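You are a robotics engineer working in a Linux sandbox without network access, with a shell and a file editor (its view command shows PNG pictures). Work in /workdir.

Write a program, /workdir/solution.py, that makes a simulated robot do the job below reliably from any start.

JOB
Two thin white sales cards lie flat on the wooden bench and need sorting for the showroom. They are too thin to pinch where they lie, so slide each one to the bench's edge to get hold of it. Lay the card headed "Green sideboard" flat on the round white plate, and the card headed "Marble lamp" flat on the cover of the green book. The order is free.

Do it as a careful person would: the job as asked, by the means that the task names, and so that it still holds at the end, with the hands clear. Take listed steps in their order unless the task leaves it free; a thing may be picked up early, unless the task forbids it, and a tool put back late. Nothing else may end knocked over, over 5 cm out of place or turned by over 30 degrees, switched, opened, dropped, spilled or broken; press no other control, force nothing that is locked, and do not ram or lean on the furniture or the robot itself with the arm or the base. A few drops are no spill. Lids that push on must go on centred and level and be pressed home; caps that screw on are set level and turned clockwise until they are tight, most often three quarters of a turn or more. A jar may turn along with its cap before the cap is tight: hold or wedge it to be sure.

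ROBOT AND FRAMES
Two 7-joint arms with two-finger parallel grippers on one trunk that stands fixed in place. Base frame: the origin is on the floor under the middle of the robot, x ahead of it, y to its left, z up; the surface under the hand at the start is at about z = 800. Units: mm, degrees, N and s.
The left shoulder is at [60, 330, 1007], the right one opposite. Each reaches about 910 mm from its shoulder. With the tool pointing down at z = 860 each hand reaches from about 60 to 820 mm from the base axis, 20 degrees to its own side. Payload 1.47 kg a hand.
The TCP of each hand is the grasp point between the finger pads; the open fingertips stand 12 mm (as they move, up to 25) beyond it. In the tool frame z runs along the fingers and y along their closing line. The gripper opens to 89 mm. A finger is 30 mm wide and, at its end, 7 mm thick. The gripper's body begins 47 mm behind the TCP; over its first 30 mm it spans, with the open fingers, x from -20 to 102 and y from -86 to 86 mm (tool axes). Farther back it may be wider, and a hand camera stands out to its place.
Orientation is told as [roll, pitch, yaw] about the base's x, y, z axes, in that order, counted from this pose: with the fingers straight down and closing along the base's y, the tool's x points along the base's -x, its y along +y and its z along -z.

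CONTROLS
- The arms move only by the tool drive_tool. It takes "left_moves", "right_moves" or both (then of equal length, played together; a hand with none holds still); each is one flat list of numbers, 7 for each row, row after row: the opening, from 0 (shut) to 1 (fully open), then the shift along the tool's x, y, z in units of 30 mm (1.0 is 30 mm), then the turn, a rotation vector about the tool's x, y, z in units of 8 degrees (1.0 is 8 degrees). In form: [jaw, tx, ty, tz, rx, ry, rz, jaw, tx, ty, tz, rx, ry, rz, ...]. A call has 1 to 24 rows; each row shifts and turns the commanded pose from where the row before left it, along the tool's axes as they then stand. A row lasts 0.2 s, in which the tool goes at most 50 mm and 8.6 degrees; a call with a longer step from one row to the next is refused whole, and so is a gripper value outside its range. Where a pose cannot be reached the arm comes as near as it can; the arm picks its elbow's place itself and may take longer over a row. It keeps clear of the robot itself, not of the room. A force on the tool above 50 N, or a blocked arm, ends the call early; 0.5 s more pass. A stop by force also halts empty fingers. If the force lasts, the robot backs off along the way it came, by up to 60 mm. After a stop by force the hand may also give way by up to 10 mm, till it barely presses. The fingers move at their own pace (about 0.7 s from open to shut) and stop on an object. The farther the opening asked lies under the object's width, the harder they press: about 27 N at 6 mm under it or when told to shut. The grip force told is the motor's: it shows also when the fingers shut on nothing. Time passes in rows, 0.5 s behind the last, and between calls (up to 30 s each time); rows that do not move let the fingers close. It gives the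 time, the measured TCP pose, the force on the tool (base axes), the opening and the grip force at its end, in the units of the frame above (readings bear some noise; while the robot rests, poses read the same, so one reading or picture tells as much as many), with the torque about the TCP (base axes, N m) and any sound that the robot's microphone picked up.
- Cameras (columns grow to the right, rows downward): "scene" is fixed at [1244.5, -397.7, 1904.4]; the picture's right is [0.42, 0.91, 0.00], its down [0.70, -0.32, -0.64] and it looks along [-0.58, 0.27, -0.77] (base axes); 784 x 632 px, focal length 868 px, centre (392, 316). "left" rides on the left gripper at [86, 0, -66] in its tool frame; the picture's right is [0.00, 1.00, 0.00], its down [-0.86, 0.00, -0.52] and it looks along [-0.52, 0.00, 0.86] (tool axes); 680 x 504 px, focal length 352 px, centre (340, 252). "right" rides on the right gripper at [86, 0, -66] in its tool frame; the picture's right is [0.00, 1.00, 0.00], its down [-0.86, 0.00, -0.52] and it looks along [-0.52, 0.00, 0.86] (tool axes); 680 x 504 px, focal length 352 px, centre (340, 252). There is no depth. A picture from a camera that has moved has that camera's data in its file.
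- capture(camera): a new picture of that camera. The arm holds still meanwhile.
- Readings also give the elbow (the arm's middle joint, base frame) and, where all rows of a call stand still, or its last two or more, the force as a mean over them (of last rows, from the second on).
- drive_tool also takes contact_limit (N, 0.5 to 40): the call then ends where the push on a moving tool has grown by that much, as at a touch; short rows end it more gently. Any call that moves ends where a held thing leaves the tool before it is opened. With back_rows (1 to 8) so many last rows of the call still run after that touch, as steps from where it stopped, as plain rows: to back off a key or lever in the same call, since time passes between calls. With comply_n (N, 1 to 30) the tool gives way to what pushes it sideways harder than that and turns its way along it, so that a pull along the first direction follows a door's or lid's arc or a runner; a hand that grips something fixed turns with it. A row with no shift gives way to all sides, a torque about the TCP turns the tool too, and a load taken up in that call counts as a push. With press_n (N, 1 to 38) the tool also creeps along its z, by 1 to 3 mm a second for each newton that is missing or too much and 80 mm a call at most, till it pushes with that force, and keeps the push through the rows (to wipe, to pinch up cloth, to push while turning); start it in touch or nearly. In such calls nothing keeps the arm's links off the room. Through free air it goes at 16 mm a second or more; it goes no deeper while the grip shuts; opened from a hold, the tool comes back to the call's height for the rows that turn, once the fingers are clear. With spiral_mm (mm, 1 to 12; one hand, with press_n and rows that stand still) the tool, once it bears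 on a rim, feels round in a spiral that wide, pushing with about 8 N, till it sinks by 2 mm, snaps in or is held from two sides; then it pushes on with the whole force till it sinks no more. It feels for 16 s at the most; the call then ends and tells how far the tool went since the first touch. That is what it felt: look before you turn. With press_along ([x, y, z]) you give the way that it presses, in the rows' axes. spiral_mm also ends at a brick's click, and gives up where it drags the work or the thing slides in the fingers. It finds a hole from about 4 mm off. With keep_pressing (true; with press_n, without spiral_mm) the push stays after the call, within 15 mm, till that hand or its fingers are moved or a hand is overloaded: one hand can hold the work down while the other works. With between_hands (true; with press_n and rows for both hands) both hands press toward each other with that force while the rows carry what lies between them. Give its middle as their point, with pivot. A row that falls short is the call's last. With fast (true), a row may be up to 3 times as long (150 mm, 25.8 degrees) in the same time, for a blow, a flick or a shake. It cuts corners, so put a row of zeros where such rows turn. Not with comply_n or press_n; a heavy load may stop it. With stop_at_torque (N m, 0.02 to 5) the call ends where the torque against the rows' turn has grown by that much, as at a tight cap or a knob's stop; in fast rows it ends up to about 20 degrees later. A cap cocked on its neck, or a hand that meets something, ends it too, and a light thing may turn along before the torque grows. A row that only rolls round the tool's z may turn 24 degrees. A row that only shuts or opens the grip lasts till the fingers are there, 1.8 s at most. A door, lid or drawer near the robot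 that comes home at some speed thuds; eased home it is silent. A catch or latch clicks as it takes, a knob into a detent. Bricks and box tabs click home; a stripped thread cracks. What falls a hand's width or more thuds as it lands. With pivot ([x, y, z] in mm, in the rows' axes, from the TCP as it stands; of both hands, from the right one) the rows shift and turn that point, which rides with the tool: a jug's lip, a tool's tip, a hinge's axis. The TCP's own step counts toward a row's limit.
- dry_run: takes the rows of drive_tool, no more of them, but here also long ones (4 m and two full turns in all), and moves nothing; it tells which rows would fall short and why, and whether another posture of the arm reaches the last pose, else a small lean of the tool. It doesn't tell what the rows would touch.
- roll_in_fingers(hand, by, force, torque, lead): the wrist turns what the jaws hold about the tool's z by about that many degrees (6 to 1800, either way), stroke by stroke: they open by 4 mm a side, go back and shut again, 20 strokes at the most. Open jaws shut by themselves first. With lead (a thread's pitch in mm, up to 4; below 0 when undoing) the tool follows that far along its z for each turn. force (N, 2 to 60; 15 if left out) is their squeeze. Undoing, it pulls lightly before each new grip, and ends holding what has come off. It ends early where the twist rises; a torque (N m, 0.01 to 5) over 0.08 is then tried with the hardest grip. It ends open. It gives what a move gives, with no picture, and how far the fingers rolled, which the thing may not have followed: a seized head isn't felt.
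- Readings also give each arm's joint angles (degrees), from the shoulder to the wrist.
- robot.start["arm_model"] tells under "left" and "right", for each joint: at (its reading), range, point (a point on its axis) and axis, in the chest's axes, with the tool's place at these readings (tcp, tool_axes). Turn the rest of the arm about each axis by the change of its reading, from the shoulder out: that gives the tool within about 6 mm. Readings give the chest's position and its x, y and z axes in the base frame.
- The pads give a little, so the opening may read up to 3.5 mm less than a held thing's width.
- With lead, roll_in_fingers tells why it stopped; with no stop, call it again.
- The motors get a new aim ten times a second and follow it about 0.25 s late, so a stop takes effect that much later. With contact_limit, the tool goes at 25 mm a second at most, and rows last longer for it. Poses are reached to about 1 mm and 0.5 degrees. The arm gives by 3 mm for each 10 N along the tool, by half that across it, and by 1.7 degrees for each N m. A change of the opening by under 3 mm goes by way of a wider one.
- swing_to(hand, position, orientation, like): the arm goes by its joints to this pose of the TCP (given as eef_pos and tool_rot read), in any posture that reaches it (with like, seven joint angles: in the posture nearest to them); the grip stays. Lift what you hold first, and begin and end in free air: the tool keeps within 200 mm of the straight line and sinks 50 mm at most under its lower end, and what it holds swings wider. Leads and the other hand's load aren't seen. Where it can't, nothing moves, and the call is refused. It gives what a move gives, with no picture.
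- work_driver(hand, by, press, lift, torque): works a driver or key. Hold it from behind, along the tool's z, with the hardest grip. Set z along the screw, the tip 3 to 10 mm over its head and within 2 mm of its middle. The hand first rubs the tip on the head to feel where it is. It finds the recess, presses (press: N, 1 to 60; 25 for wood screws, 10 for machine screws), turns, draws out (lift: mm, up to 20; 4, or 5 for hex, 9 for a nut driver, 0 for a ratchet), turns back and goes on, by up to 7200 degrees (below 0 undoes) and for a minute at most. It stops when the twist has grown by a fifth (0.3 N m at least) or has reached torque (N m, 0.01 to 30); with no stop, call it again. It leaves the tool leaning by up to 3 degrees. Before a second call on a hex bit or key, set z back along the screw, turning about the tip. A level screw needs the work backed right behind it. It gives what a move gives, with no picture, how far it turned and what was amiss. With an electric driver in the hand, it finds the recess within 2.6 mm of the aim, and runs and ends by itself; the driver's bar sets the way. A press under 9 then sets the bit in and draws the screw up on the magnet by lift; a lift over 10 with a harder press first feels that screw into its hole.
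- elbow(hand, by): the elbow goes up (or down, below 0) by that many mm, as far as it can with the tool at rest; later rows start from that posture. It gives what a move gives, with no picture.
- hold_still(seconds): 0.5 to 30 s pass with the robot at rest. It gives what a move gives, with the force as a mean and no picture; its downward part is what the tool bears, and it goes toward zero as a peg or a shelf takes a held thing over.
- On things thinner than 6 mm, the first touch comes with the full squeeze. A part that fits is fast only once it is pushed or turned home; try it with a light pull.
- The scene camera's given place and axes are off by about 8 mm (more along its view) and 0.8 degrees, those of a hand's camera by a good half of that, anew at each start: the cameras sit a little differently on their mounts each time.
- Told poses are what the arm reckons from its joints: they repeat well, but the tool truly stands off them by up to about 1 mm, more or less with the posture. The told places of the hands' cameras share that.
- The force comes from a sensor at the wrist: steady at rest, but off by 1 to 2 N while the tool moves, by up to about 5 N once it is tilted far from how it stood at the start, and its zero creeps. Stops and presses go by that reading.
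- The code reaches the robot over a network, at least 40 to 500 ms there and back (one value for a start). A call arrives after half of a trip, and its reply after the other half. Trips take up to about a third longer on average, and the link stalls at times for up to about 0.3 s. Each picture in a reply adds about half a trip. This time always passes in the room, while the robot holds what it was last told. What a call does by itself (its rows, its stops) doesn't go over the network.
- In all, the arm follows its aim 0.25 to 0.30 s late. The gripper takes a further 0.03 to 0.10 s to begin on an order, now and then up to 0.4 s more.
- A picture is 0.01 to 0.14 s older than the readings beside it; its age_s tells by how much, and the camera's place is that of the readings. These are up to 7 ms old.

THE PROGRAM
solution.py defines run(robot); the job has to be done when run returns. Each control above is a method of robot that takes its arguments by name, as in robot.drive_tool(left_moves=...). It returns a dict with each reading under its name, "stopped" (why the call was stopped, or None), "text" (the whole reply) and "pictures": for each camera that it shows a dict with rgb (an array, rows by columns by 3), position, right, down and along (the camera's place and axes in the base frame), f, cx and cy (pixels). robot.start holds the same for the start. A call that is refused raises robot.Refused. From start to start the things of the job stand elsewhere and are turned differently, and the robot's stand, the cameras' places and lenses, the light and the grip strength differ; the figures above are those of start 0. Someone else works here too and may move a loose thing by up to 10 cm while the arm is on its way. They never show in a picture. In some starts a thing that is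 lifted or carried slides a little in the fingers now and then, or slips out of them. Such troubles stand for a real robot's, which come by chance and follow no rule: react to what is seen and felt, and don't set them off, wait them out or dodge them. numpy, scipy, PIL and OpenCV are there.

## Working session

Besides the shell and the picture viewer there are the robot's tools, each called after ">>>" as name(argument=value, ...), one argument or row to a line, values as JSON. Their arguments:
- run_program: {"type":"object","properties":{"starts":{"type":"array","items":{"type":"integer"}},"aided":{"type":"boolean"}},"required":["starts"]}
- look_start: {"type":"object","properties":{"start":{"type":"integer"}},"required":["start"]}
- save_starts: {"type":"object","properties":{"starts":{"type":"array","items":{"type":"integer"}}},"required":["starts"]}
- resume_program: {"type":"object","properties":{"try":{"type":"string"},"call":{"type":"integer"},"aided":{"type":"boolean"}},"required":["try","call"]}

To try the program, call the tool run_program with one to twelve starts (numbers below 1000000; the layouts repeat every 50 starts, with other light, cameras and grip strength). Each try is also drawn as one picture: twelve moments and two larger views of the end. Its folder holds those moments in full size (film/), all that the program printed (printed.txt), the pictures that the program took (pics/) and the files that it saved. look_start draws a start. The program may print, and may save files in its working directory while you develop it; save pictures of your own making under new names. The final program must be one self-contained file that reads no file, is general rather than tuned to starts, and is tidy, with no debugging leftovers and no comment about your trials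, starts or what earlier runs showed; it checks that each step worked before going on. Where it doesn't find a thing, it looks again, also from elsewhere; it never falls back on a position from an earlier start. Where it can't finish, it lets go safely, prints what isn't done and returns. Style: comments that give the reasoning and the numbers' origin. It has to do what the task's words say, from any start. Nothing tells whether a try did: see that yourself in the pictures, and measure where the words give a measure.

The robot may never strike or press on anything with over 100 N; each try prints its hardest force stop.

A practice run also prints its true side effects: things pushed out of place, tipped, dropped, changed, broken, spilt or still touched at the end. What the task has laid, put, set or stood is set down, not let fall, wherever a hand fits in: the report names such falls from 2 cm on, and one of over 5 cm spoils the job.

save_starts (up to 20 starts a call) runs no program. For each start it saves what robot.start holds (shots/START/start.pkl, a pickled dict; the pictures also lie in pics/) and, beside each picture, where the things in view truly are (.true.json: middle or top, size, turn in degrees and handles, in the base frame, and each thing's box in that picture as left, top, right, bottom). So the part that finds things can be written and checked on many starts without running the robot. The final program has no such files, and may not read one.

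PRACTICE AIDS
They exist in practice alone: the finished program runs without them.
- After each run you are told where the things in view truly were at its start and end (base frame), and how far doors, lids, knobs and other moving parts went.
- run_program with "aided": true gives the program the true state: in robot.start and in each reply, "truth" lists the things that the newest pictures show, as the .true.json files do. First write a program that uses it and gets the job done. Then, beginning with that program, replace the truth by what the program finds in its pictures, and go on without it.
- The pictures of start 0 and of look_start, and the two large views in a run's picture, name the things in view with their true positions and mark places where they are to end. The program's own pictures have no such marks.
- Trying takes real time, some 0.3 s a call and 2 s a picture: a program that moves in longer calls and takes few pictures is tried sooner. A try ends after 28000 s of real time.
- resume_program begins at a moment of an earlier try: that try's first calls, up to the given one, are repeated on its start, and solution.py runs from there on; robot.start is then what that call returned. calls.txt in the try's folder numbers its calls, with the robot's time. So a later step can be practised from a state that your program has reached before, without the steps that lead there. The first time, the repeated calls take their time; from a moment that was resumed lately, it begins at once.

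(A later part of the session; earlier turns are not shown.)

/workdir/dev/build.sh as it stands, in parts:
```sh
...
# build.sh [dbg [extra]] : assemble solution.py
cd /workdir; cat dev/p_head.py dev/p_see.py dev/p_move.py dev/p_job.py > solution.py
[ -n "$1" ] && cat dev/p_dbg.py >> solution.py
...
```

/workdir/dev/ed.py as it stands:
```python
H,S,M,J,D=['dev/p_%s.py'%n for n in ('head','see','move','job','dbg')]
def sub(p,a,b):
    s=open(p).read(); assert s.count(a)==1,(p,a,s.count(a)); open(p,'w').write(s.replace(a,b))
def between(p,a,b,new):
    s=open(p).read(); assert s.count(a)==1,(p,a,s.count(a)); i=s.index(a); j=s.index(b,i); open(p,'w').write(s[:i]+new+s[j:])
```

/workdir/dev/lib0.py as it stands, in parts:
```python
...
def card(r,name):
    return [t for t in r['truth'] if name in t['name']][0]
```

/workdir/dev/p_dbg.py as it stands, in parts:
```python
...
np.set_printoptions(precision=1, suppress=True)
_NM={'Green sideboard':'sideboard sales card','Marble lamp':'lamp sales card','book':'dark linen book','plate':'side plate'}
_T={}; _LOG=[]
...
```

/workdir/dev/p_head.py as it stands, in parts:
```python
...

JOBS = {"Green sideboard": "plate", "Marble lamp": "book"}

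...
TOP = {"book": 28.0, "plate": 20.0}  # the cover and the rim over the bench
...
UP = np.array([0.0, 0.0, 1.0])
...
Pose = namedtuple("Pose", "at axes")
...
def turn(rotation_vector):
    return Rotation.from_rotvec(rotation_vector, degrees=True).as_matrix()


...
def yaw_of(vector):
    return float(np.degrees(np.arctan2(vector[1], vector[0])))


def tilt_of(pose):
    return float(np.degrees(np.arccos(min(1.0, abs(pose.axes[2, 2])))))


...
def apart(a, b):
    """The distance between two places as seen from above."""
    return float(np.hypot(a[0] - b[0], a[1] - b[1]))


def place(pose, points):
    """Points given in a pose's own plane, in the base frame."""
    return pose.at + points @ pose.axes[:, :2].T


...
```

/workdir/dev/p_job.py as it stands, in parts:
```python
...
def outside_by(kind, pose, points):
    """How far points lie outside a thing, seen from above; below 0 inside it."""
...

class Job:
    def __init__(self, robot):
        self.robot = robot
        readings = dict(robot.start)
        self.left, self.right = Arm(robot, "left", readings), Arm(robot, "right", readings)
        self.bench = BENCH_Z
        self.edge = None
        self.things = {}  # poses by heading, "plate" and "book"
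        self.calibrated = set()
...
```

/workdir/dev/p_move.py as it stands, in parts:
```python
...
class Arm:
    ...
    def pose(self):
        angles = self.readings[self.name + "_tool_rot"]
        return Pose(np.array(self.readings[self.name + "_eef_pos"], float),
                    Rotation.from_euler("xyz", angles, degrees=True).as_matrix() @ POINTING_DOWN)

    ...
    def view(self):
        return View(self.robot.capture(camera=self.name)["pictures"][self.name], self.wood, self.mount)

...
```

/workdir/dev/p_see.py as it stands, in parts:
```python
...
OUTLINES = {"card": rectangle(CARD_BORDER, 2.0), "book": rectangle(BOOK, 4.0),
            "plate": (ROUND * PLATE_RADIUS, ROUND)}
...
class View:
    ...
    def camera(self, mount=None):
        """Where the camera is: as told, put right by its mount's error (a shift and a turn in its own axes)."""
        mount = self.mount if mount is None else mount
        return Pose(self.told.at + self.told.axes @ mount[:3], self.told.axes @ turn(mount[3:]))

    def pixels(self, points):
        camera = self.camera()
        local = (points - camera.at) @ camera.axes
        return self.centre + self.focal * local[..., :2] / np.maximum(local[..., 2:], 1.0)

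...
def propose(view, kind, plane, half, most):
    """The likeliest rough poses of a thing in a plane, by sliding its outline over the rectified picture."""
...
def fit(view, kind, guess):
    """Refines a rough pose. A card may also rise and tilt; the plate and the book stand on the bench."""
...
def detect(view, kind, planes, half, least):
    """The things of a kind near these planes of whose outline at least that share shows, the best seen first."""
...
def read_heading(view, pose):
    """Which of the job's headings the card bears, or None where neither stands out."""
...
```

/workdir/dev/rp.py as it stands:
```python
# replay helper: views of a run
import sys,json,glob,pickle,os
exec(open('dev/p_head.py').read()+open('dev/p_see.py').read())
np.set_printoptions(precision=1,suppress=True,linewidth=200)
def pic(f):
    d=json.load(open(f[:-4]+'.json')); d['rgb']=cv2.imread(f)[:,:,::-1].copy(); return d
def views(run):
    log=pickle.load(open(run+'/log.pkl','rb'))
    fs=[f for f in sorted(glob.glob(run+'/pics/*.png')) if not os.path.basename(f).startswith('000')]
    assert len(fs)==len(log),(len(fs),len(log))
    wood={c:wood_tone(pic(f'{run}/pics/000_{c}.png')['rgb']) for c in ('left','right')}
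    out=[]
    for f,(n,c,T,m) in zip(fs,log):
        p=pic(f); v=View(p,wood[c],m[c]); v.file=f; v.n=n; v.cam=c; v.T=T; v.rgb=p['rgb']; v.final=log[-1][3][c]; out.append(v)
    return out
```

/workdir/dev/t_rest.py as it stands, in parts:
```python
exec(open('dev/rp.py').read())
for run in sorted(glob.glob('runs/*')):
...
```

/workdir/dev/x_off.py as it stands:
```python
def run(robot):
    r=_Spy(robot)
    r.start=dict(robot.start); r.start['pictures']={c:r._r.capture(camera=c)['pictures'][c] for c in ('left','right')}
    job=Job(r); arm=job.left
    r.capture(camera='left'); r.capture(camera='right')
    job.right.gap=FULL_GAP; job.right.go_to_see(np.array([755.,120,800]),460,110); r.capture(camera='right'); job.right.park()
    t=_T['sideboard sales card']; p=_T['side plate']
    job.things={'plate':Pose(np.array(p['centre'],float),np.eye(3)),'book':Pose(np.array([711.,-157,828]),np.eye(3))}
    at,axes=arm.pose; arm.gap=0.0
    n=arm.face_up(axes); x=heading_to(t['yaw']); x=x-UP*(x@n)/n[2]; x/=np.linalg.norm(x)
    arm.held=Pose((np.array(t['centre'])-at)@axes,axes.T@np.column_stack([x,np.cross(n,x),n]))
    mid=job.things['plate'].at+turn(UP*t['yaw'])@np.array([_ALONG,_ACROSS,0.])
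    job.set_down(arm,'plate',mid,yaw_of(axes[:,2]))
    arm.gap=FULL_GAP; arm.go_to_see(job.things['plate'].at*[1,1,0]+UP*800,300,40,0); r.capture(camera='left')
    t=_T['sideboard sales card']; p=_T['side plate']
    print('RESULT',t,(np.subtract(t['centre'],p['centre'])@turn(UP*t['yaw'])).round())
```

```bash
cd /workdir && cat > dev/t_lean.py <<'EOF'
# level vs leaning fits on recorded pictures with a truly tilted card
exec(open('dev/rp.py').read())
src=open('dev/p_job.py').read()
exec(src[:src.index('class Job')])
import time
NM={'Green sideboard':'sideboard sales card','Marble lamp':'lamp sales card','book':'dark linen book','plate':'side plate'}
from multiprocessing import Pool
def one(a):
    run,i=a
    v=VS[run][i]; out=[]
    cam=v.camera()
    for name in JOBS:
        t=v.T.get(NM[name])
        if not t or t['tilt']<9: continue
        c=np.array(t['centre'],float)
        px=v.pixels(c[None])[0]
        if not(80<px[0]<600 and 60<px[1]<440) or cam.at[2]>1160: continue
        things={k:Pose(np.r_[v.T[NM[k]]['centre'][:2],800+TOP[k]],turn(UP*v.T[NM[k]]['yaw'])) for k in TOP if NM[k] in v.T}
        if min(outside_by(k,p,c) for k,p in things.items())>70: continue
        pl=lambda h:Pose(np.r_[c[:2],800+h],np.eye(3))
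        lv=[f for f in detect(v,'card',[pl(3),pl(22)],(150,150),0.3) if apart(f.pose.at,c)<40]
        planes=[]
        for kind,thing in things.items():
            for spot,normal in zip(*(e[::15] for e in OUTLINES[kind])):
                if apart(place(thing,spot),c)<140:
                    hinge=np.cross(UP,thing.axes[:,:2]@normal)
                    planes+=[Pose(place(thing,spot),turn(hinge*tilt)) for tilt in (22,33,44)]
        t0=time.process_time()
        ln=[f for f in detect(v,'card',planes,(120,120),0.3) if apart(f.pose.at,c)<40]
        dt=time.process_time()-t0
        d=lambda fs:'-' if not fs else f"seen {fs[0].seen:.2f} tilt {tilt_of(fs[0].pose):4.1f} dir {yaw_of(fs[0].pose.axes[:,2]):4.0f} dz {fs[0].pose.at[2]-c[2]:5.1f}"
        out.append(f"{v.file[5:]} h{cam.at[2]-800:.0f} {name[:5]} true {t['tilt']} | level {d(lv)} | lean {d(ln)} ({len(planes)} planes {dt:.1f}s)")
    return out
cv2.setNumThreads(1)
VS={r:views(r) for r in sys.argv[1:]}
with Pool(os.cpu_count()) as p:
    for o in p.imap(one,[(r,i) for r in VS for i in range(len(VS[r]))]):
        for l in o: print(l)
EOF
nproc; time python3 dev/t_lean.py runs/021_start6 runs/021_start18 runs/021_start13 runs/021_start3 runs/021_start15 2>&1 | cut -c1-200 | head -120
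```

```text
2
021_start6/pics/127_right.png h310 Marbl true 27 | level seen 0.77 tilt  1.4 dir  136 dz  -5.3 | lean seen 1.00 tilt 25.5 dir  148 dz   1.2 (12 planes 2.1s)
021_start6/pics/136_right.png h310 Marbl true 27 | level seen 1.00 tilt 26.4 dir  149 dz   0.6 | lean seen 1.00 tilt 26.4 dir  149 dz   0.5 (12 planes 2.0s)
021_start6/pics/193_left.png h313 Green true 12 | level seen 1.00 tilt 11.5 dir -147 dz   1.5 | lean seen 1.00 tilt 11.3 dir -147 dz   1.5 (9 planes 1.7s)
021_start6/pics/198_right.png h310 Marbl true 27 | level seen 0.75 tilt  6.0 dir  -28 dz  -9.0 | lean seen 1.00 tilt 25.8 dir  148 dz   0.8 (12 planes 2.1s)
021_start6/pics/201_right.png h311 Marbl true 27 | level seen 1.00 tilt 26.5 dir  148 dz   0.7 | lean seen 1.00 tilt 26.4 dir  149 dz   0.6 (12 planes 1.9s)
021_start6/pics/205_left.png h315 Green true 12 | level seen 0.94 tilt 11.1 dir -159 dz   0.2 | lean seen 0.75 tilt 11.8 dir -156 dz   2.5 (9 planes 1.7s)
021_start6/pics/208_left.png h214 Green true 12 | level seen 0.98 tilt 10.8 dir -161 dz  -0.1 | lean seen 0.98 tilt 10.8 dir -162 dz  -0.1 (9 planes 1.8s)
021_start6/pics/221_left.png h313 Green true 14 | level seen 1.00 tilt 12.7 dir -135 dz   0.2 | lean seen 1.00 tilt 12.9 dir -134 dz   0.2 (9 planes 1.7s)
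021_start6/pics/225_right.png h310 Marbl true 27 | level seen 0.74 tilt  6.0 dir  -26 dz  -9.0 | lean seen 1.00 tilt 25.9 dir  148 dz   0.8 (12 planes 2.1s)
021_start6/pics/228_right.png h310 Marbl true 27 | level seen 1.00 tilt 26.5 dir  149 dz   1.1 | lean seen 1.00 tilt 26.4 dir  149 dz   0.8 (12 planes 2.0s)
021_start6/pics/233_left.png h315 Green true 14 | level seen 1.00 tilt 13.8 dir -136 dz  -0.3 | lean seen 1.00 tilt 13.9 dir -138 dz  -0.3 (9 planes 1.7s)
021_start6/pics/236_left.png h214 Green true 14 | level seen 1.00 tilt 13.2 dir -136 dz  -0.5 | lean seen 1.00 tilt 13.1 dir -136 dz  -0.5 (9 planes 1.7s)
021_start6/pics/253_right.png h310 Marbl true 27 | level seen 0.74 tilt  6.8 dir  -28 dz  -8.6 | lean seen 1.00 tilt 25.9 dir  147 dz   0.9 (12 planes 2.0s)
021_start6/pics/256_right.png h310 Marbl true 27 | level seen 1.00 tilt 26.4 dir  149 dz   0.7 | lean seen 1.00 tilt 26.4 dir  149 dz   0.7 (12 planes 1.9s)
021_start6/pics/265_right.png h211 Marbl true 27 | level seen 1.00 tilt 26.0 dir  148 dz   0.2 | lean seen 1.00 tilt 26.1 dir  149 dz   0.1 (12 planes 2.0s)
021_start6/pics/282_right.png h310 Marbl true 27 | level seen 0.75 tilt  3.2 dir  146 dz  -4.7 | lean seen 1.00 tilt 25.9 dir  152 dz   0.4 (15 planes 2.5s)
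021_start6/pics/285_right.png h310 Marbl true 27 | level seen 1.00 tilt 26.7 dir  152 dz  -0.2 | lean seen 1.00 tilt 26.7 dir  152 dz  -0.3 (15 planes 2.4s)
021_start6/pics/297_right.png h211 Marbl true 27 | level seen 1.00 tilt 26.4 dir  152 dz  -0.8 | lean seen 1.00 tilt 26.4 dir  152 dz  -0.9 (15 planes 2.5s)
021_start6/pics/307_right.png h311 Marbl true 27 | level seen 0.75 tilt  4.1 dir  -19 dz  -8.0 | lean seen 1.00 tilt 25.5 dir  152 dz   0.7 (15 planes 2.6s)
021_start6/pics/315_right.png h309 Marbl true 27 | level seen 1.00 tilt 26.5 dir  153 dz   1.0 | lean seen 1.00 tilt 26.5 dir  153 dz   1.0 (15 planes 2.5s)
021_start6/pics/377_right.png h310 Marbl true 27 | level seen 0.72 tilt  7.6 dir  -22 dz  -6.9 | lean seen 1.00 tilt 25.8 dir  151 dz   0.9 (15 planes 2.7s)
021_start6/pics/380_right.png h309 Marbl true 27 | level seen 1.00 tilt 26.4 dir  153 dz   0.9 | lean seen 1.00 tilt 26.4 dir  152 dz   0.8 (15 planes 2.5s)
021_start6/pics/383_right.png h211 Marbl true 27 | level seen 1.00 tilt 26.0 dir  152 dz   0.2 | lean seen 1.00 tilt 26.0 dir  152 dz   0.2 (15 planes 2.5s)
021_start6/pics/400_right.png h311 Marbl true 32 | level seen 0.73 tilt  0.8 dir  163 dz  -6.4 | lean seen 1.00 tilt 30.9 dir  153 dz   1.2 (18 planes 3.0s)
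021_start6/pics/403_right.png h311 Marbl true 32 | level seen 1.00 tilt 31.7 dir  155 dz   0.6 | lean seen 1.00 tilt 31.7 dir  155 dz   0.6 (18 planes 2.9s)
021_start6/pics/420_right.png h329 Marbl true 32 | level seen 1.00 tilt 31.5 dir  154 dz   0.8 | lean seen 1.00 tilt 31.4 dir  155 dz   0.7 (18 planes 2.9s)
021_start6/pics/436_left.png h335 Marbl true 32 | level seen 1.00 tilt 31.9 dir  156 dz   2.5 | lean seen 1.00 tilt 31.9 dir  156 dz   2.6 (18 planes 2.9s)
021_start6/pics/444_right.png h330 Marbl true 32 | level seen 0.68 tilt 31.4 dir  154 dz   2.0 | lean seen 1.00 tilt 31.9 dir  154 dz   0.9 (18 planes 2.6s)
021_start6/pics/452_right.png h330 Marbl true 32 | level seen 0.84 tilt  4.8 dir  136 dz  -4.2 | lean seen 1.00 tilt 30.8 dir  153 dz   1.0 (18 planes 2.9s)
021_start6/pics/461_right.png h309 Marbl true 32 | level seen 1.00 tilt 31.2 dir  154 dz   0.5 | lean seen 1.00 tilt 31.2 dir  154 dz   0.4 (18 planes 2.9s)
021_start6/pics/464_right.png h312 Marbl true 32 | level seen 1.00 tilt 31.6 dir  155 dz   0.9 | lean seen 1.00 tilt 31.6 dir  155 dz   0.9 (18 planes 2.7s)
021_start6/pics/467_right.png h209 Marbl true 32 | level seen 1.00 tilt 31.4 dir  155 dz   0.1 | lean seen 1.00 tilt 31.4 dir  155 dz   0.1 (18 planes 2.7s)
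021_start18/pics/189_right.png h319 Marbl true 24 | level seen 0.85 tilt  2.1 dir  -69 dz  -8.7 | lean seen 1.00 tilt 23.4 dir  129 dz   1.7 (12 planes 2.0s)
021_start18/pics/198_right.png h320 Marbl true 24 | level seen 1.00 tilt 24.0 dir  131 dz   0.4 | lean seen 1.00 tilt 24.1 dir  131 dz   0.4 (12 planes 1.9s)
021_start18/pics/210_right.png h220 Marbl true 24 | level seen 1.00 tilt 23.5 dir  131 dz   0.2 | lean seen 1.00 tilt 23.6 dir  130 dz   0.2 (12 planes 2.1s)
021_start18/pics/218_right.png h321 Marbl true 24 | level seen 1.00 tilt 23.0 dir  129 dz   1.0 | lean seen 1.00 tilt 23.0 dir  129 dz   1.0 (12 planes 2.0s)
021_start18/pics/226_right.png h320 Marbl true 24 | level seen 1.00 tilt 23.9 dir  130 dz   0.0 | lean seen 1.00 tilt 23.9 dir  130 dz   0.0 (12 planes 1.9s)
021_start18/pics/281_left.png h321 Green true 12 | level seen 1.00 tilt 10.6 dir  158 dz   1.4 | lean seen 1.00 tilt 10.6 dir  157 dz   1.5 (12 planes 2.1s)
021_start18/pics/286_right.png h321 Marbl true 24 | level seen 0.76 tilt  7.9 dir  -49 dz  -9.0 | lean seen 1.00 tilt 23.1 dir  129 dz   0.8 (12 planes 2.0s)
021_start18/pics/289_right.png h320 Marbl true 24 | level seen 1.00 tilt 23.8 dir  130 dz   0.2 | lean seen 1.00 tilt 23.9 dir  130 dz   0.3 (12 planes 2.0s)
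021_start18/pics/294_left.png h320 Green true 12 | level seen 1.00 tilt 11.6 dir  173 dz   1.0 | lean seen 1.00 tilt 11.6 dir  174 dz   1.2 (12 planes 2.1s)
021_start18/pics/301_right.png h340 Marbl true 24 | level seen 0.81 tilt  1.1 dir  111 dz  -4.8 | lean seen 1.00 tilt 22.7 dir  129 dz   1.1 (12 planes 2.1s)
021_start18/pics/306_left.png h341 Green true 12 | level seen 0.86 tilt 12.1 dir  173 dz   2.4 | lean seen 0.86 tilt 12.4 dir  172 dz   2.4 (12 planes 2.0s)
021_start18/pics/310_right.png h341 Green true 12 | level seen 0.83 tilt 11.6 dir  169 dz   0.2 | lean seen 0.84 tilt 11.8 dir  169 dz   0.8 (12 planes 1.9s)
021_start18/pics/310_right.png h341 Marbl true 24 | level seen 1.00 tilt 24.0 dir  130 dz   1.2 | lean seen 1.00 tilt 24.0 dir  131 dz   1.3 (12 planes 2.1s)
021_start18/pics/318_right.png h340 Marbl true 24 | level seen 1.00 tilt 23.9 dir  129 dz   1.2 | lean seen 1.00 tilt 24.0 dir  129 dz   1.1 (12 planes 1.8s)
021_start18/pics/323_left.png h342 Green true 12 | level seen 0.97 tilt 11.2 dir  164 dz   2.3 | lean seen 0.97 tilt 11.6 dir  163 dz   2.3 (12 planes 1.9s)
021_start18/pics/323_left.png h342 Marbl true 24 | level seen 0.72 tilt  6.1 dir   10 dz -12.9 | lean seen 1.00 tilt 24.6 dir  133 dz   2.3 (12 planes 2.1s)
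021_start18/pics/326_left.png h341 Green true 12 | level seen 1.00 tilt 11.3 dir  173 dz   0.1 | lean seen 1.00 tilt 11.3 dir  173 dz   0.3 (12 planes 2.1s)
021_start18/pics/329_left.png h219 Green true 12 | level seen 0.97 tilt 10.9 dir  175 dz  -0.5 | lean seen 0.97 tilt 11.3 dir  176 dz  -0.4 (12 planes 2.1s)
021_start18/pics/342_left.png h320 Green true 10 | level seen 1.00 tilt  8.3 dir -178 dz   0.7 | lean seen 1.00 tilt  8.1 dir -178 dz   0.7 (6 planes 1.1s)
021_start18/pics/346_right.png h320 Marbl true 24 | level seen 0.75 tilt  7.0 dir  -52 dz  -9.2 | lean seen 1.00 tilt 23.1 dir  129 dz   0.8 (12 planes 2.0s)
021_start18/pics/349_right.png h321 Marbl true 24 | level seen 1.00 tilt 23.8 dir  130 dz   0.2 | lean seen 1.00 tilt 23.9 dir  130 dz   0.3 (12 planes 2.0s)
021_start18/pics/354_left.png h320 Green true 10 | level seen 1.00 tilt  9.3 dir  174 dz   0.7 | lean seen 0.76 tilt 17.7 dir  140 dz  -9.3 (6 planes 1.1s)
021_start18/pics/357_left.png h338 Green true 10 | level seen 1.00 tilt 11.0 dir  164 dz  -0.2 | lean seen 1.00 tilt 11.2 dir  165 dz  -0.4 (6 planes 1.1s)
021_start18/pics/361_right.png h339 Marbl true 24 | level seen 0.84 tilt  1.7 dir  131 dz  -5.6 | lean seen 1.00 tilt 22.7 dir  128 dz   1.0 (12 planes 2.1s)
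021_start18/pics/365_left.png h340 Green true 10 | level seen 0.80 tilt 10.2 dir  173 dz   2.4 | lean seen 0.80 tilt 10.3 dir  173 dz   2.4 (6 planes 1.1s)
021_start18/pics/368_left.png h220 Green true 10 | level seen 1.00 tilt  8.6 dir  177 dz  -0.3 | lean seen 1.00 tilt  8.8 dir  177 dz  -0.2 (6 planes 1.1s)
021_start18/pics/386_right.png h320 Marbl true 24 | level seen 0.75 tilt  7.2 dir  -50 dz  -9.7 | lean seen 1.00 tilt 23.1 dir  129 dz   1.1 (12 planes 2.1s)
021_start18/pics/390_right.png h322 Marbl true 24 | level seen 1.00 tilt 23.8 dir  130 dz   0.1 | lean seen 1.00 tilt 23.8 dir  130 dz   0.1 (12 planes 2.0s)
021_start18/pics/398_right.png h220 Marbl true 24 | level seen 1.00 tilt 23.4 dir  130 dz   0.1 | lean seen 1.00 tilt 23.4 dir  130 dz   0.1 (12 planes 2.1s)
021_start18/pics/414_right.png h320 Marbl true 25 | level seen 0.77 tilt  7.1 dir  -48 dz  -9.2 | lean seen 1.00 tilt 23.8 dir  129 dz   1.3 (12 planes 2.1s)
021_start18/pics/417_right.png h321 Marbl true 25 | level seen 1.00 tilt 24.5 dir  130 dz   0.6 | lean seen 1.00 tilt 24.5 dir  130 dz   0.7 (12 planes 2.0s)
021_start18/pics/425_right.png h219 Marbl true 25 | level seen 1.00 tilt 24.0 dir  130 dz   0.3 | lean seen 1.00 tilt 23.9 dir  130 dz   0.3 (12 planes 2.2s)
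021_start18/pics/437_right.png h320 Marbl true 25 | level seen 0.75 tilt  7.6 dir  -51 dz -10.0 | lean seen 1.00 tilt 23.7 dir  128 dz   1.4 (12 planes 2.1s)
021_start18/pics/440_right.png h320 Marbl true 25 | level seen 1.00 tilt 24.4 dir  129 dz   0.4 | lean seen 1.00 tilt 24.5 dir  129 dz   0.4 (12 planes 2.0s)
021_start18/pics/448_right.png h219 Marbl true 25 | level seen 1.00 tilt 23.8 dir  130 dz   0.4 | lean seen 1.00 tilt 23.9 dir  130 dz   0.4 (12 planes 2.1s)
021_start18/pics/464_right.png h320 Marbl true 26 | level seen 0.75 tilt  8.1 dir  -49 dz  -7.3 | lean seen 1.00 tilt 24.8 dir  128 dz   0.9 (12 planes 2.0s)
021_start18/pics/467_right.png h321 Marbl true 26 | level seen 1.00 tilt 25.5 dir  129 dz   0.2 | lean seen 1.00 tilt 25.5 dir  129 dz   0.2 (12 planes 1.9s)
021_start18/pics/529_right.png h320 Marbl true 26 | level seen 1.00 tilt 24.9 dir  128 dz   0.7 | lean seen 1.00 tilt 24.9 dir  128 dz   0.8 (12 planes 2.0s)
021_start18/pics/532_right.png h321 Marbl true 26 | level seen 1.00 tilt 25.5 dir  129 dz   0.5 | lean seen 1.00 tilt 25.6 dir  129 dz   0.6 (12 planes 1.9s)
021_start18/pics/535_right.png h220 Marbl true 26 | level seen 1.00 tilt 25.1 dir  129 dz   0.2 | lean seen 1.00 tilt 25.1 dir  129 dz   0.2 (12 planes 2.1s)
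021_start13/pics/107_left.png h328 Green true 10 | level seen 1.00 tilt  7.2 dir -145 dz   0.7 | lean seen 1.00 tilt  7.4 dir -144 dz   0.7 (9 planes 1.6s)
021_start13/pics/120_left.png h328 Green true 10 | level seen 0.76 tilt 10.1 dir -144 dz   1.3 | lean seen 0.67 tilt 11.0 dir -167 dz  -1.6 (9 planes 1.6s)
021_start13/pics/123_left.png h227 Green true 10 | level seen 1.00 tilt 10.7 dir -144 dz  -0.5 | lean seen 1.00 tilt 10.8 dir -144 dz  -0.5 (9 planes 1.6s)
021_start13/pics/193_right.png h316 Marbl true 17 | level seen 1.00 tilt 18.3 dir -167 dz   0.2 | lean seen 1.00 tilt 18.3 dir -167 dz   0.3 (18 planes 2.8s)
021_start13/pics/202_right.png h315 Marbl true 17 | level seen 1.00 tilt 17.8 dir -161 dz   2.2 | lean seen 1.00 tilt 17.9 dir -161 dz   2.2 (18 planes 2.8s)
021_start13/pics/211_right.png h215 Marbl true 17 | level seen 1.00 tilt 18.2 dir -160 dz   0.2 | lean seen 1.00 tilt 18.3 dir -160 dz   0.2 (18 planes 2.6s)
021_start13/pics/224_right.png h314 Marbl true 13 | level seen 1.00 tilt 14.8 dir -162 dz   0.5 | lean seen 1.00 tilt 14.8 dir -162 dz   0.5 (12 planes 2.0s)
021_start13/pics/233_right.png h316 Marbl true 13 | level seen 1.00 tilt 13.7 dir -161 dz   1.5 | lean seen 1.00 tilt 13.7 dir -160 dz   1.6 (12 planes 2.0s)
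021_start13/pics/242_right.png h215 Marbl true 13 | level seen 1.00 tilt 14.4 dir -162 dz  -0.3 | lean seen 1.00 tilt 14.5 dir -162 dz  -0.4 (12 planes 1.9s)
021_start3/pics/119_left.png h316 Green true 11 | level seen 1.00 tilt 11.2 dir -151 dz   2.5 | lean seen 1.00 tilt 11.8 dir -149 dz   2.6 (15 planes 2.4s)
021_start3/pics/128_left.png h314 Green true 11 | level seen 0.85 tilt 10.4 dir -154 dz   2.0 | lean seen 0.85 tilt 10.5 dir -153 dz   1.9 (15 planes 2.1s)
021_start3/pics/132_left.png h316 Green true 11 | level seen 0.96 tilt 10.4 dir -150 dz   1.9 | lean seen 0.74 tilt 23.5 dir -176 dz  -8.8 (15 planes 2.4s)
021_start3/pics/135_left.png h213 Green true 11 | level seen 1.00 tilt  9.7 dir -146 dz   1.3 | lean seen 0.74 tilt 11.3 dir -153 dz -40.8 (15 planes 2.4s)
021_start3/pics/148_left.png h315 Green true 9 | level seen 1.00 tilt  9.7 dir -140 dz   2.6 | lean seen 1.00 tilt  9.8 dir -141 dz   2.6 (12 planes 1.9s)
021_start3/pics/157_left.png h313 Green true 9 | level seen 0.81 tilt  9.0 dir -153 dz   0.9 | lean seen 0.81 tilt  9.0 dir -152 dz   0.5 (12 planes 1.8s)
021_start3/pics/160_left.png h315 Green true 9 | level seen 0.88 tilt  9.2 dir -150 dz   1.6 | lean seen 0.73 tilt 16.6 dir -179 dz  -8.9 (12 planes 1.8s)
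021_start3/pics/164_left.png h213 Green true 9 | level seen 1.00 tilt  8.5 dir -144 dz   0.7 | lean seen 0.68 tilt 30.9 dir -161 dz  -6.4 (12 planes 2.0s)
021_start3/pics/238_left.png h315 Marbl true 21 | level seen 1.00 tilt 19.8 dir -158 dz   1.8 | lean seen 1.00 tilt 19.9 dir -158 dz   1.8 (15 planes 2.5s)
021_start3/pics/241_left.png h315 Marbl true 21 | level seen 1.00 tilt 20.6 dir -159 dz   1.3 | lean seen 1.00 tilt 20.6 dir -159 dz   1.3 (15 planes 2.3s)
021_start3/pics/257_left.png h335 Marbl true 21 | level seen 1.00 tilt 21.0 dir -159 dz   3.3 | lean seen 1.00 tilt 21.1 dir -159 dz   3.5 (15 planes 2.4s)
021_start3/pics/262_right.png h337 Marbl true 21 | level seen 0.92 tilt 20.2 dir -160 dz   0.7 | lean seen 0.92 tilt 20.1 dir -160 dz   0.7 (15 planes 2.4s)
021_start3/pics/278_left.png h335 Marbl true 21 | level seen 1.00 tilt 20.6 dir -159 dz   1.4 | lean seen 1.00 tilt 20.6 dir -159 dz   1.3 (15 planes 2.2s)
021_start3/pics/291_left.png h335 Marbl true 21 | level seen 1.00 tilt 21.3 dir -158 dz   4.3 | lean seen 1.00 tilt 21.2 dir -158 dz   4.3 (15 planes 2.4s)
021_start3/pics/295_right.png h336 Marbl true 21 | level seen 1.00 tilt 20.1 dir -163 dz   1.9 | lean seen 1.00 tilt 20.2 dir -162 dz   1.9 (15 planes 2.2s)
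021_start3/pics/299_left.png h316 Marbl true 21 | level seen 1.00 tilt 20.3 dir -157 dz   1.8 | lean seen 1.00 tilt 20.3 dir -157 dz   1.8 (15 planes 2.5s)
021_start3/pics/302_left.png h314 Marbl true 21 | level seen 1.00 tilt 20.7 dir -159 dz   1.6 | lean seen 1.00 tilt 20.7 dir -159 dz   1.5 (15 planes 2.2s)
021_start3/pics/317_left.png h334 Marbl true 21 | level seen 1.00 tilt 21.1 dir -159 dz   3.5 | lean seen 1.00 tilt 21.1 dir -159 dz   3.4 (15 planes 2.4s)
021_start3/pics/321_right.png h336 Marbl true 21 | level seen 0.92 tilt 20.1 dir -160 dz   0.4 | lean seen 0.92 tilt 20.1 dir -160 dz   0.4 (15 planes 2.3s)
021_start3/pics/337_left.png h336 Marbl true 21 | level seen 1.00 tilt 20.7 dir -159 dz   1.5 | lean seen 1.00 tilt 20.7 dir -159 dz   1.5 (15 planes 2.2s)
021_start3/pics/350_left.png h334 Marbl true 21 | level seen 1.00 tilt 21.3 dir -159 dz   4.2 | lean seen 1.00 tilt 21.4 dir -159 dz   4.3 (15 planes 2.3s)
021_start3/pics/354_right.png h335 Marbl true 21 | level seen 1.00 tilt 20.3 dir -163 dz   2.2 | lean seen 1.00 tilt 20.5 dir -163 dz   2.3 (15 planes 2.3s)
021_start3/pics/358_left.png h315 Marbl true 21 | level seen 1.00 tilt 20.2 dir -157 dz   1.8 | lean seen 1.00 tilt 20.3 dir -157 dz   1.8 (15 planes 2.4s)
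021_start3/pics/361_left.png h316 Marbl true 21 | level seen 1.00 tilt 20.7 dir -159 dz   1.5 | lean seen 1.00 tilt 20.6 dir -159 dz   1.5 (15 planes 2.2s)
021_start3/pics/376_left.png h334 Marbl true 21 | level seen 1.00 tilt 21.1 dir -160 dz   3.3 | lean seen 1.00 tilt 21.1 dir -159 dz   3.4 (15 planes 2.4s)
021_start3/pics/380_right.png h336 Marbl true 21 | level seen 0.92 tilt 20.1 dir -160 dz   0.3 | lean seen 0.92 tilt 20.1 dir -160 dz   0.4 (15 planes 2.3s)
021_start3/pics/393_left.png h335 Marbl true 21 | level seen 0.68 tilt  8.1 dir  -30 dz  -0.6 | lean seen 1.00 tilt 22.4 dir -158 dz   3.0 (15 planes 2.4s)
021_start3/pics/396_left.png h335 Marbl true 21 | level seen 1.00 tilt 20.7 dir -159 dz   1.3 | lean seen 1.00 tilt 20.7 dir -159 dz   1.4 (15 planes 2.2s)
021_start3/pics/409_left.png h335 Marbl true 21 | level seen 1.00 tilt 21.2 dir -158 dz   4.4 | lean seen 1.00 tilt 21.3 dir -158 dz   4.5 (15 planes 2.5s)
021_start3/pics/413_right.png h336 Marbl true 21 | level seen 1.00 tilt 20.2 dir -163 dz   2.1 | lean seen 1.00 tilt 20.1 dir -162 dz   2.0 (15 planes 2.4s)
021_start3/pics/417_left.png h316 Marbl true 21 | level seen 1.00 tilt 20.0 dir -157 dz   1.8 | lean seen 1.00 tilt 20.1 dir -158 dz   1.8 (15 planes 2.5s)
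021_start3/pics/420_left.png h314 Marbl true 21 | level seen 1.00 tilt 20.8 dir -159 dz   1.4 | lean seen 1.00 tilt 20.7 dir -159 dz   1.3 (15 planes 2.3s)
021_start3/pics/426_left.png h215 Marbl true 21 | level seen 1.00 tilt 20.4 dir -159 dz   1.1 | lean seen 1.00 tilt 20.4 dir -159 dz   1.1 (15 planes 2.4s)
021_start15/pics/205_left.png h316 Green true 15 | level seen 1.00 tilt 15.8 dir -162 dz  -1.7 | lean seen 1.00 tilt 15.5 dir -164 dz  -1.7 (12 planes 2.1s)
021_start15/pics/214_left.png h314 Green true 15 | level seen 1.00 tilt 15.6 dir -155 dz   1.2 | lean seen 1.00 tilt 15.6 dir -155 dz   1.1 (12 planes 2.1s)
021_start15/pics/217_left.png h216 Green true 15 | level seen 1.00 tilt 15.7 dir -155 dz  -1.0 | lean seen 1.00 tilt 15.8 dir -155 dz  -0.9 (12 planes 2.0s)
021_start15/pics/231_left.png h315 Green true 10 | level seen 1.00 tilt 11.3 dir -161 dz   0.7 | lean seen 1.00 tilt 11.5 dir -162 dz   0.8 (6 planes 1.1s)
021_start15/pics/239_left.png h317 Green true 10 | level seen 1.00 tilt 10.2 dir -157 dz   1.7 | lean seen 0.73 tilt 16.4 dir -106 dz  11.8 (6 planes 1.2s)
021_start15/pics/243_left.png h215 Green true 10 | level seen 1.00 tilt 10.9 dir -157 dz  -0.8 | lean seen 1.00 tilt 10.8 dir -158 dz  -0.8 (6 planes 1.1s)
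real	2m51.560s
user	5m14.758s
sys	0m4.614s
```

```bash
cd /workdir && mkdir -p dev/old2 && cp dev/p_*.py dev/old2/ && python3 - <<'EOF'
exec(open('dev/ed.py').read())
between(S,'def detect(view, kind, planes, half, least):','def word_shape','''def untwin(view, card):
    """Tilted the opposite way about the line of sight, a card looks nearly the same. Gives the better of the two."""
    sight = view.camera().at - card.pose.at
    mirror = np.eye(3) - 2 * np.outer(sight, sight) / (sight @ sight)
    twin = fit(view, "card", Pose(card.pose.at, mirror @ card.pose.axes * [1, 1, -1]))
    return twin if twin.seen > card.seen + 0.1 else card


def detect(view, kind, planes, half, least):
    """The things of a kind near these planes of whose outline at least that share shows, the best seen first."""
    fits = [fit(view, kind, guess) for plane in planes
            for guess in propose(view, kind, plane, np.array(half, float), 4 if kind == "card" else 1)]
    fits = [untwin(view, one) if kind == "card" and 0.5 < one.seen < 0.9 else one for one in fits]
    found = []
    for one in sorted(fits, key=lambda f: -f.seen):
        # Two sides of a card and a line of its print also pass for over half of a card, overlapping the true one.
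        if one.seen >= least and all(apart(one.pose.at, f.pose.at) > 50 for f in found):
            found.append(one)
    return found


''')
EOF
cat > dev/t_lean2.py <<'EOF'
exec(open('dev/rp.py').read())
src=open('dev/p_job.py').read()
exec(src[:src.index('class Job')])
NM={'Green sideboard':'sideboard sales card','Marble lamp':'lamp sales card','book':'dark linen book','plate':'side plate'}
from multiprocessing import Pool
def one(a):
    run,i=a
    v=VS[run][i]; out=[]
    cam=v.camera()
    for name in JOBS:
        t=v.T.get(NM[name])
        if not t or t['tilt']<14: continue
        c=np.array(t['centre'],float)
        px=v.pixels(c[None])[0]
        if not(80<px[0]<600 and 60<px[1]<440) or cam.at[2]>1160 or c[2]>835: continue
        pl=lambda h:Pose(np.r_[c[:2],800+h],np.eye(3))
        lv=[f for f in detect(v,'card',[pl(3),pl(22)],(150,150),0.3) if apart(f.pose.at,c)<40]
        d=lambda fs:'-' if not fs else f"seen {fs[0].seen:.2f} tilt {tilt_of(fs[0].pose):4.1f} dir {yaw_of(fs[0].pose.axes[:,2]):4.0f} dz {fs[0].pose.at[2]-c[2]:5.1f} {read_heading(v,fs[0].pose)}"
        ok=lv and abs(tilt_of(lv[0].pose)-t['tilt'])<3.5 and lv[0].seen>.8 and read_heading(v,lv[0].pose)==name
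        out.append((bool(ok),f"{v.file[5:]} h{cam.at[2]-800:.0f} {name[:5]} {c} true {t['tilt']} | level {d(lv)}"))
    return out
cv2.setNumThreads(1)
VS={r:views(r) for r in sys.argv[1:]}
n=0
with Pool(2) as p:
    for o in p.imap(one,[(r,i) for r in VS for i in range(len(VS[r]))]):
        for ok,l in o:
            n+=1
            if not ok: print(l)
print(n,'views')
EOF
time python3 dev/t_lean2.py runs/021_start{6,18,13,3,15,16} runs/019_start* 2>&1 | cut -c1-200 | head -80; cat dev/x_off.py dev/off.sh
```

```text
def run(robot):
    r=_Spy(robot)
    r.start=dict(robot.start); r.start['pictures']={c:r._r.capture(camera=c)['pictures'][c] for c in ('left','right')}
    job=Job(r); arm=job.left
    r.capture(camera='left'); r.capture(camera='right')
    job.right.gap=FULL_GAP; job.right.go_to_see(np.array([755.,120,800]),460,110); r.capture(camera='right'); job.right.park()
    t=_T['sideboard sales card']; p=_T['side plate']
    job.things={'plate':Pose(np.array(p['centre'],float),np.eye(3)),'book':Pose(np.array([711.,-157,828]),np.eye(3))}
    at,axes=arm.pose; arm.gap=0.0
    n=arm.face_up(axes); x=heading_to(t['yaw']); x=x-UP*(x@n)/n[2]; x/=np.linalg.norm(x)
    arm.held=Pose((np.array(t['centre'])-at)@axes,axes.T@np.column_stack([x,np.cross(n,x),n]))
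    mid=job.things['plate'].at+turn(UP*t['yaw'])@np.array([_ALONG,_ACROSS,0.])
    job.set_down(arm,'plate',mid,yaw_of(axes[:,2]))
    arm.gap=FULL_GAP; arm.go_to_see(job.things['plate'].at*[1,1,0]+UP*800,300,40,0); r.capture(camera='left')
    t=_T['sideboard sales card']; p=_T['side plate']
    print('RESULT',t,(np.subtract(t['centre'],p['centre'])@turn(UP*t['yaw'])).round())
#!/bin/bash
cd /workdir; dev/build.sh dbg x_off.py; echo "_ALONG,_ACROSS=$1,$2" >> solution.py
real	0m35.903s
user	0m12.782s
sys	0m12.754s
```

```bash
cd /workdir && ls runs/019_start7 runs/019_start13 | head -30; python3 dev/t_lean2.py runs/021_start{6,18} 2>&1 | tail -20; free -m
```

```text
runs/019_start13:
calls.txt
film
film.png
log.pkl
pics
printed.txt
solution.py

runs/019_start7:
calls.txt
film
film.png
log.pkl
pics
printed.txt
solution.py
021_start6/pics/444_right.png h330 Marbl [ 597. -141.  820.] true 32 | level seen 0.68 tilt 31.4 dir  154 dz   2.0 Marble lamp
021_start18/pics/323_left.png h342 Marbl [ 437. -168.  816.] true 24 | level seen 0.72 tilt  6.1 dir   10 dz -12.9 None
57 views
               total        used        free      shared  buff/cache   available
Mem:            3987         340        3468          13         397        3646
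Swap:              0           0           0
```

```bash
cd /workdir && for r in runs/021_start{13,3,15,16} runs/019_start*; do echo $r; python3 dev/t_lean2.py $r 2>&1 | cut -c1-200 | tail -12; done
```

```text
runs/021_start13
3 views
runs/021_start3
021_start3/pics/393_left.png h335 Marbl [569.  14. 820.] true 21 | level seen 0.68 tilt  8.1 dir  -30 dz  -0.6 None
25 views
runs/021_start15
3 views
runs/021_start16
3 views
runs/019_start13
019_start13/pics/187_right.png h112 Marbl [584. -87. 822.] true 18 | level seen 0.50 tilt 10.3 dir  170 dz  -0.9 None
019_start13/pics/192_right.png h92 Marbl [582. -88. 822.] true 20 | level -
019_start13/pics/218_right.png h112 Marbl [582. -87. 821.] true 18 | level seen 0.49 tilt  9.2 dir  169 dz  -0.6 None
019_start13/pics/223_right.png h92 Marbl [580. -87. 821.] true 19 | level -
019_start13/pics/253_right.png h92 Marbl [579. -87. 821.] true 19 | level -
019_start13/pics/283_right.png h92 Marbl [578. -87. 821.] true 19 | level -
019_start13/pics/307_right.png h111 Marbl [578. -87. 820.] true 17 | level seen 0.51 tilt  7.8 dir -177 dz  -2.9 None
019_start13/pics/312_right.png h93 Marbl [576. -87. 820.] true 18 | level -
019_start13/pics/337_right.png h111 Marbl [577. -87. 820.] true 17 | level seen 0.51 tilt  6.2 dir  173 dz  -2.8 None
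019_start13/pics/342_right.png h92 Marbl [575. -87. 820.] true 18 | level -
019_start13/pics/370_right.png h93 Marbl [574. -87. 819.] true 18 | level seen 0.35 tilt 54.7 dir  -73 dz   1.2 None
39 views
runs/019_start14
019_start14/pics/282_left.png h93 Green [475. 228. 818.] true 16 | level -
4 views
runs/019_start15
019_start15/pics/351_left.png h87 Green [614. 178. 815.] true 14 | level seen 0.58 tilt 13.7 dir -155 dz   0.8 Green sideboard
8 views
runs/019_start16
019_start16/pics/266_right.png h97 Marbl [ 438. -135.  820.] true 18 | level seen 0.50 tilt 20.7 dir  -98 dz  -7.8 None
019_start16/pics/291_right.png h116 Marbl [ 438. -135.  822.] true 17 | level seen 0.73 tilt 13.3 dir -105 dz  -7.0 None
019_start16/pics/296_right.png h97 Marbl [ 438. -136.  820.] true 18 | level seen 0.59 tilt 19.6 dir -102 dz -20.4 None
019_start16/pics/321_right.png h116 Marbl [ 438. -136.  820.] true 18 | level seen 0.84 tilt 18.2 dir -127 dz  -1.1 None
019_start16/pics/325_right.png h98 Marbl [ 438. -138.  819.] true 18 | level seen 0.62 tilt 25.2 dir  -80 dz -28.2 None
019_start16/pics/350_right.png h114 Marbl [ 438. -138.  820.] true 18 | level seen 0.85 tilt 18.0 dir -127 dz  -1.4 None
019_start16/pics/354_right.png h97 Marbl [ 438. -139.  819.] true 18 | level seen 0.61 tilt 18.8 dir -105 dz -16.7 None
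019_start16/pics/378_right.png h115 Marbl [ 438. -139.  821.] true 16 | level seen 0.71 tilt 12.4 dir -105 dz  -6.9 None
019_start16/pics/383_right.png h99 Marbl [ 438. -140.  819.] true 17 | level seen 0.61 tilt 20.2 dir  -94 dz -20.7 None
019_start16/pics/407_right.png h114 Marbl [ 438. -140.  819.] true 17 | level seen 0.83 tilt 17.5 dir -127 dz  -0.9 None
019_start16/pics/411_right.png h98 Marbl [ 438. -141.  819.] true 17 | level seen 0.56 tilt 17.1 dir -131 dz  -2.9 None
45 views
runs/019_start17
0 views
runs/019_start18
019_start18/pics/166_right.png h116 Marbl [ 472. -240.  822.] true 20 | level seen 0.57 tilt 13.8 dir  166 dz -16.4 None
019_start18/pics/171_right.png h93 Marbl [ 470. -242.  821.] true 19 | level -
019_start18/pics/197_right.png h116 Marbl [ 470. -242.  821.] true 19 | level seen 0.47 tilt 14.1 dir -157 dz  -2.2 None
019_start18/pics/201_right.png h93 Marbl [ 469. -243.  821.] true 19 | level -
12 views
runs/019_start7
019_start7/pics/144_left.png h92 Green [604. 167. 820.] true 32 | level seen 0.62 tilt 17.7 dir  118 dz  -6.5 None
1 views
```

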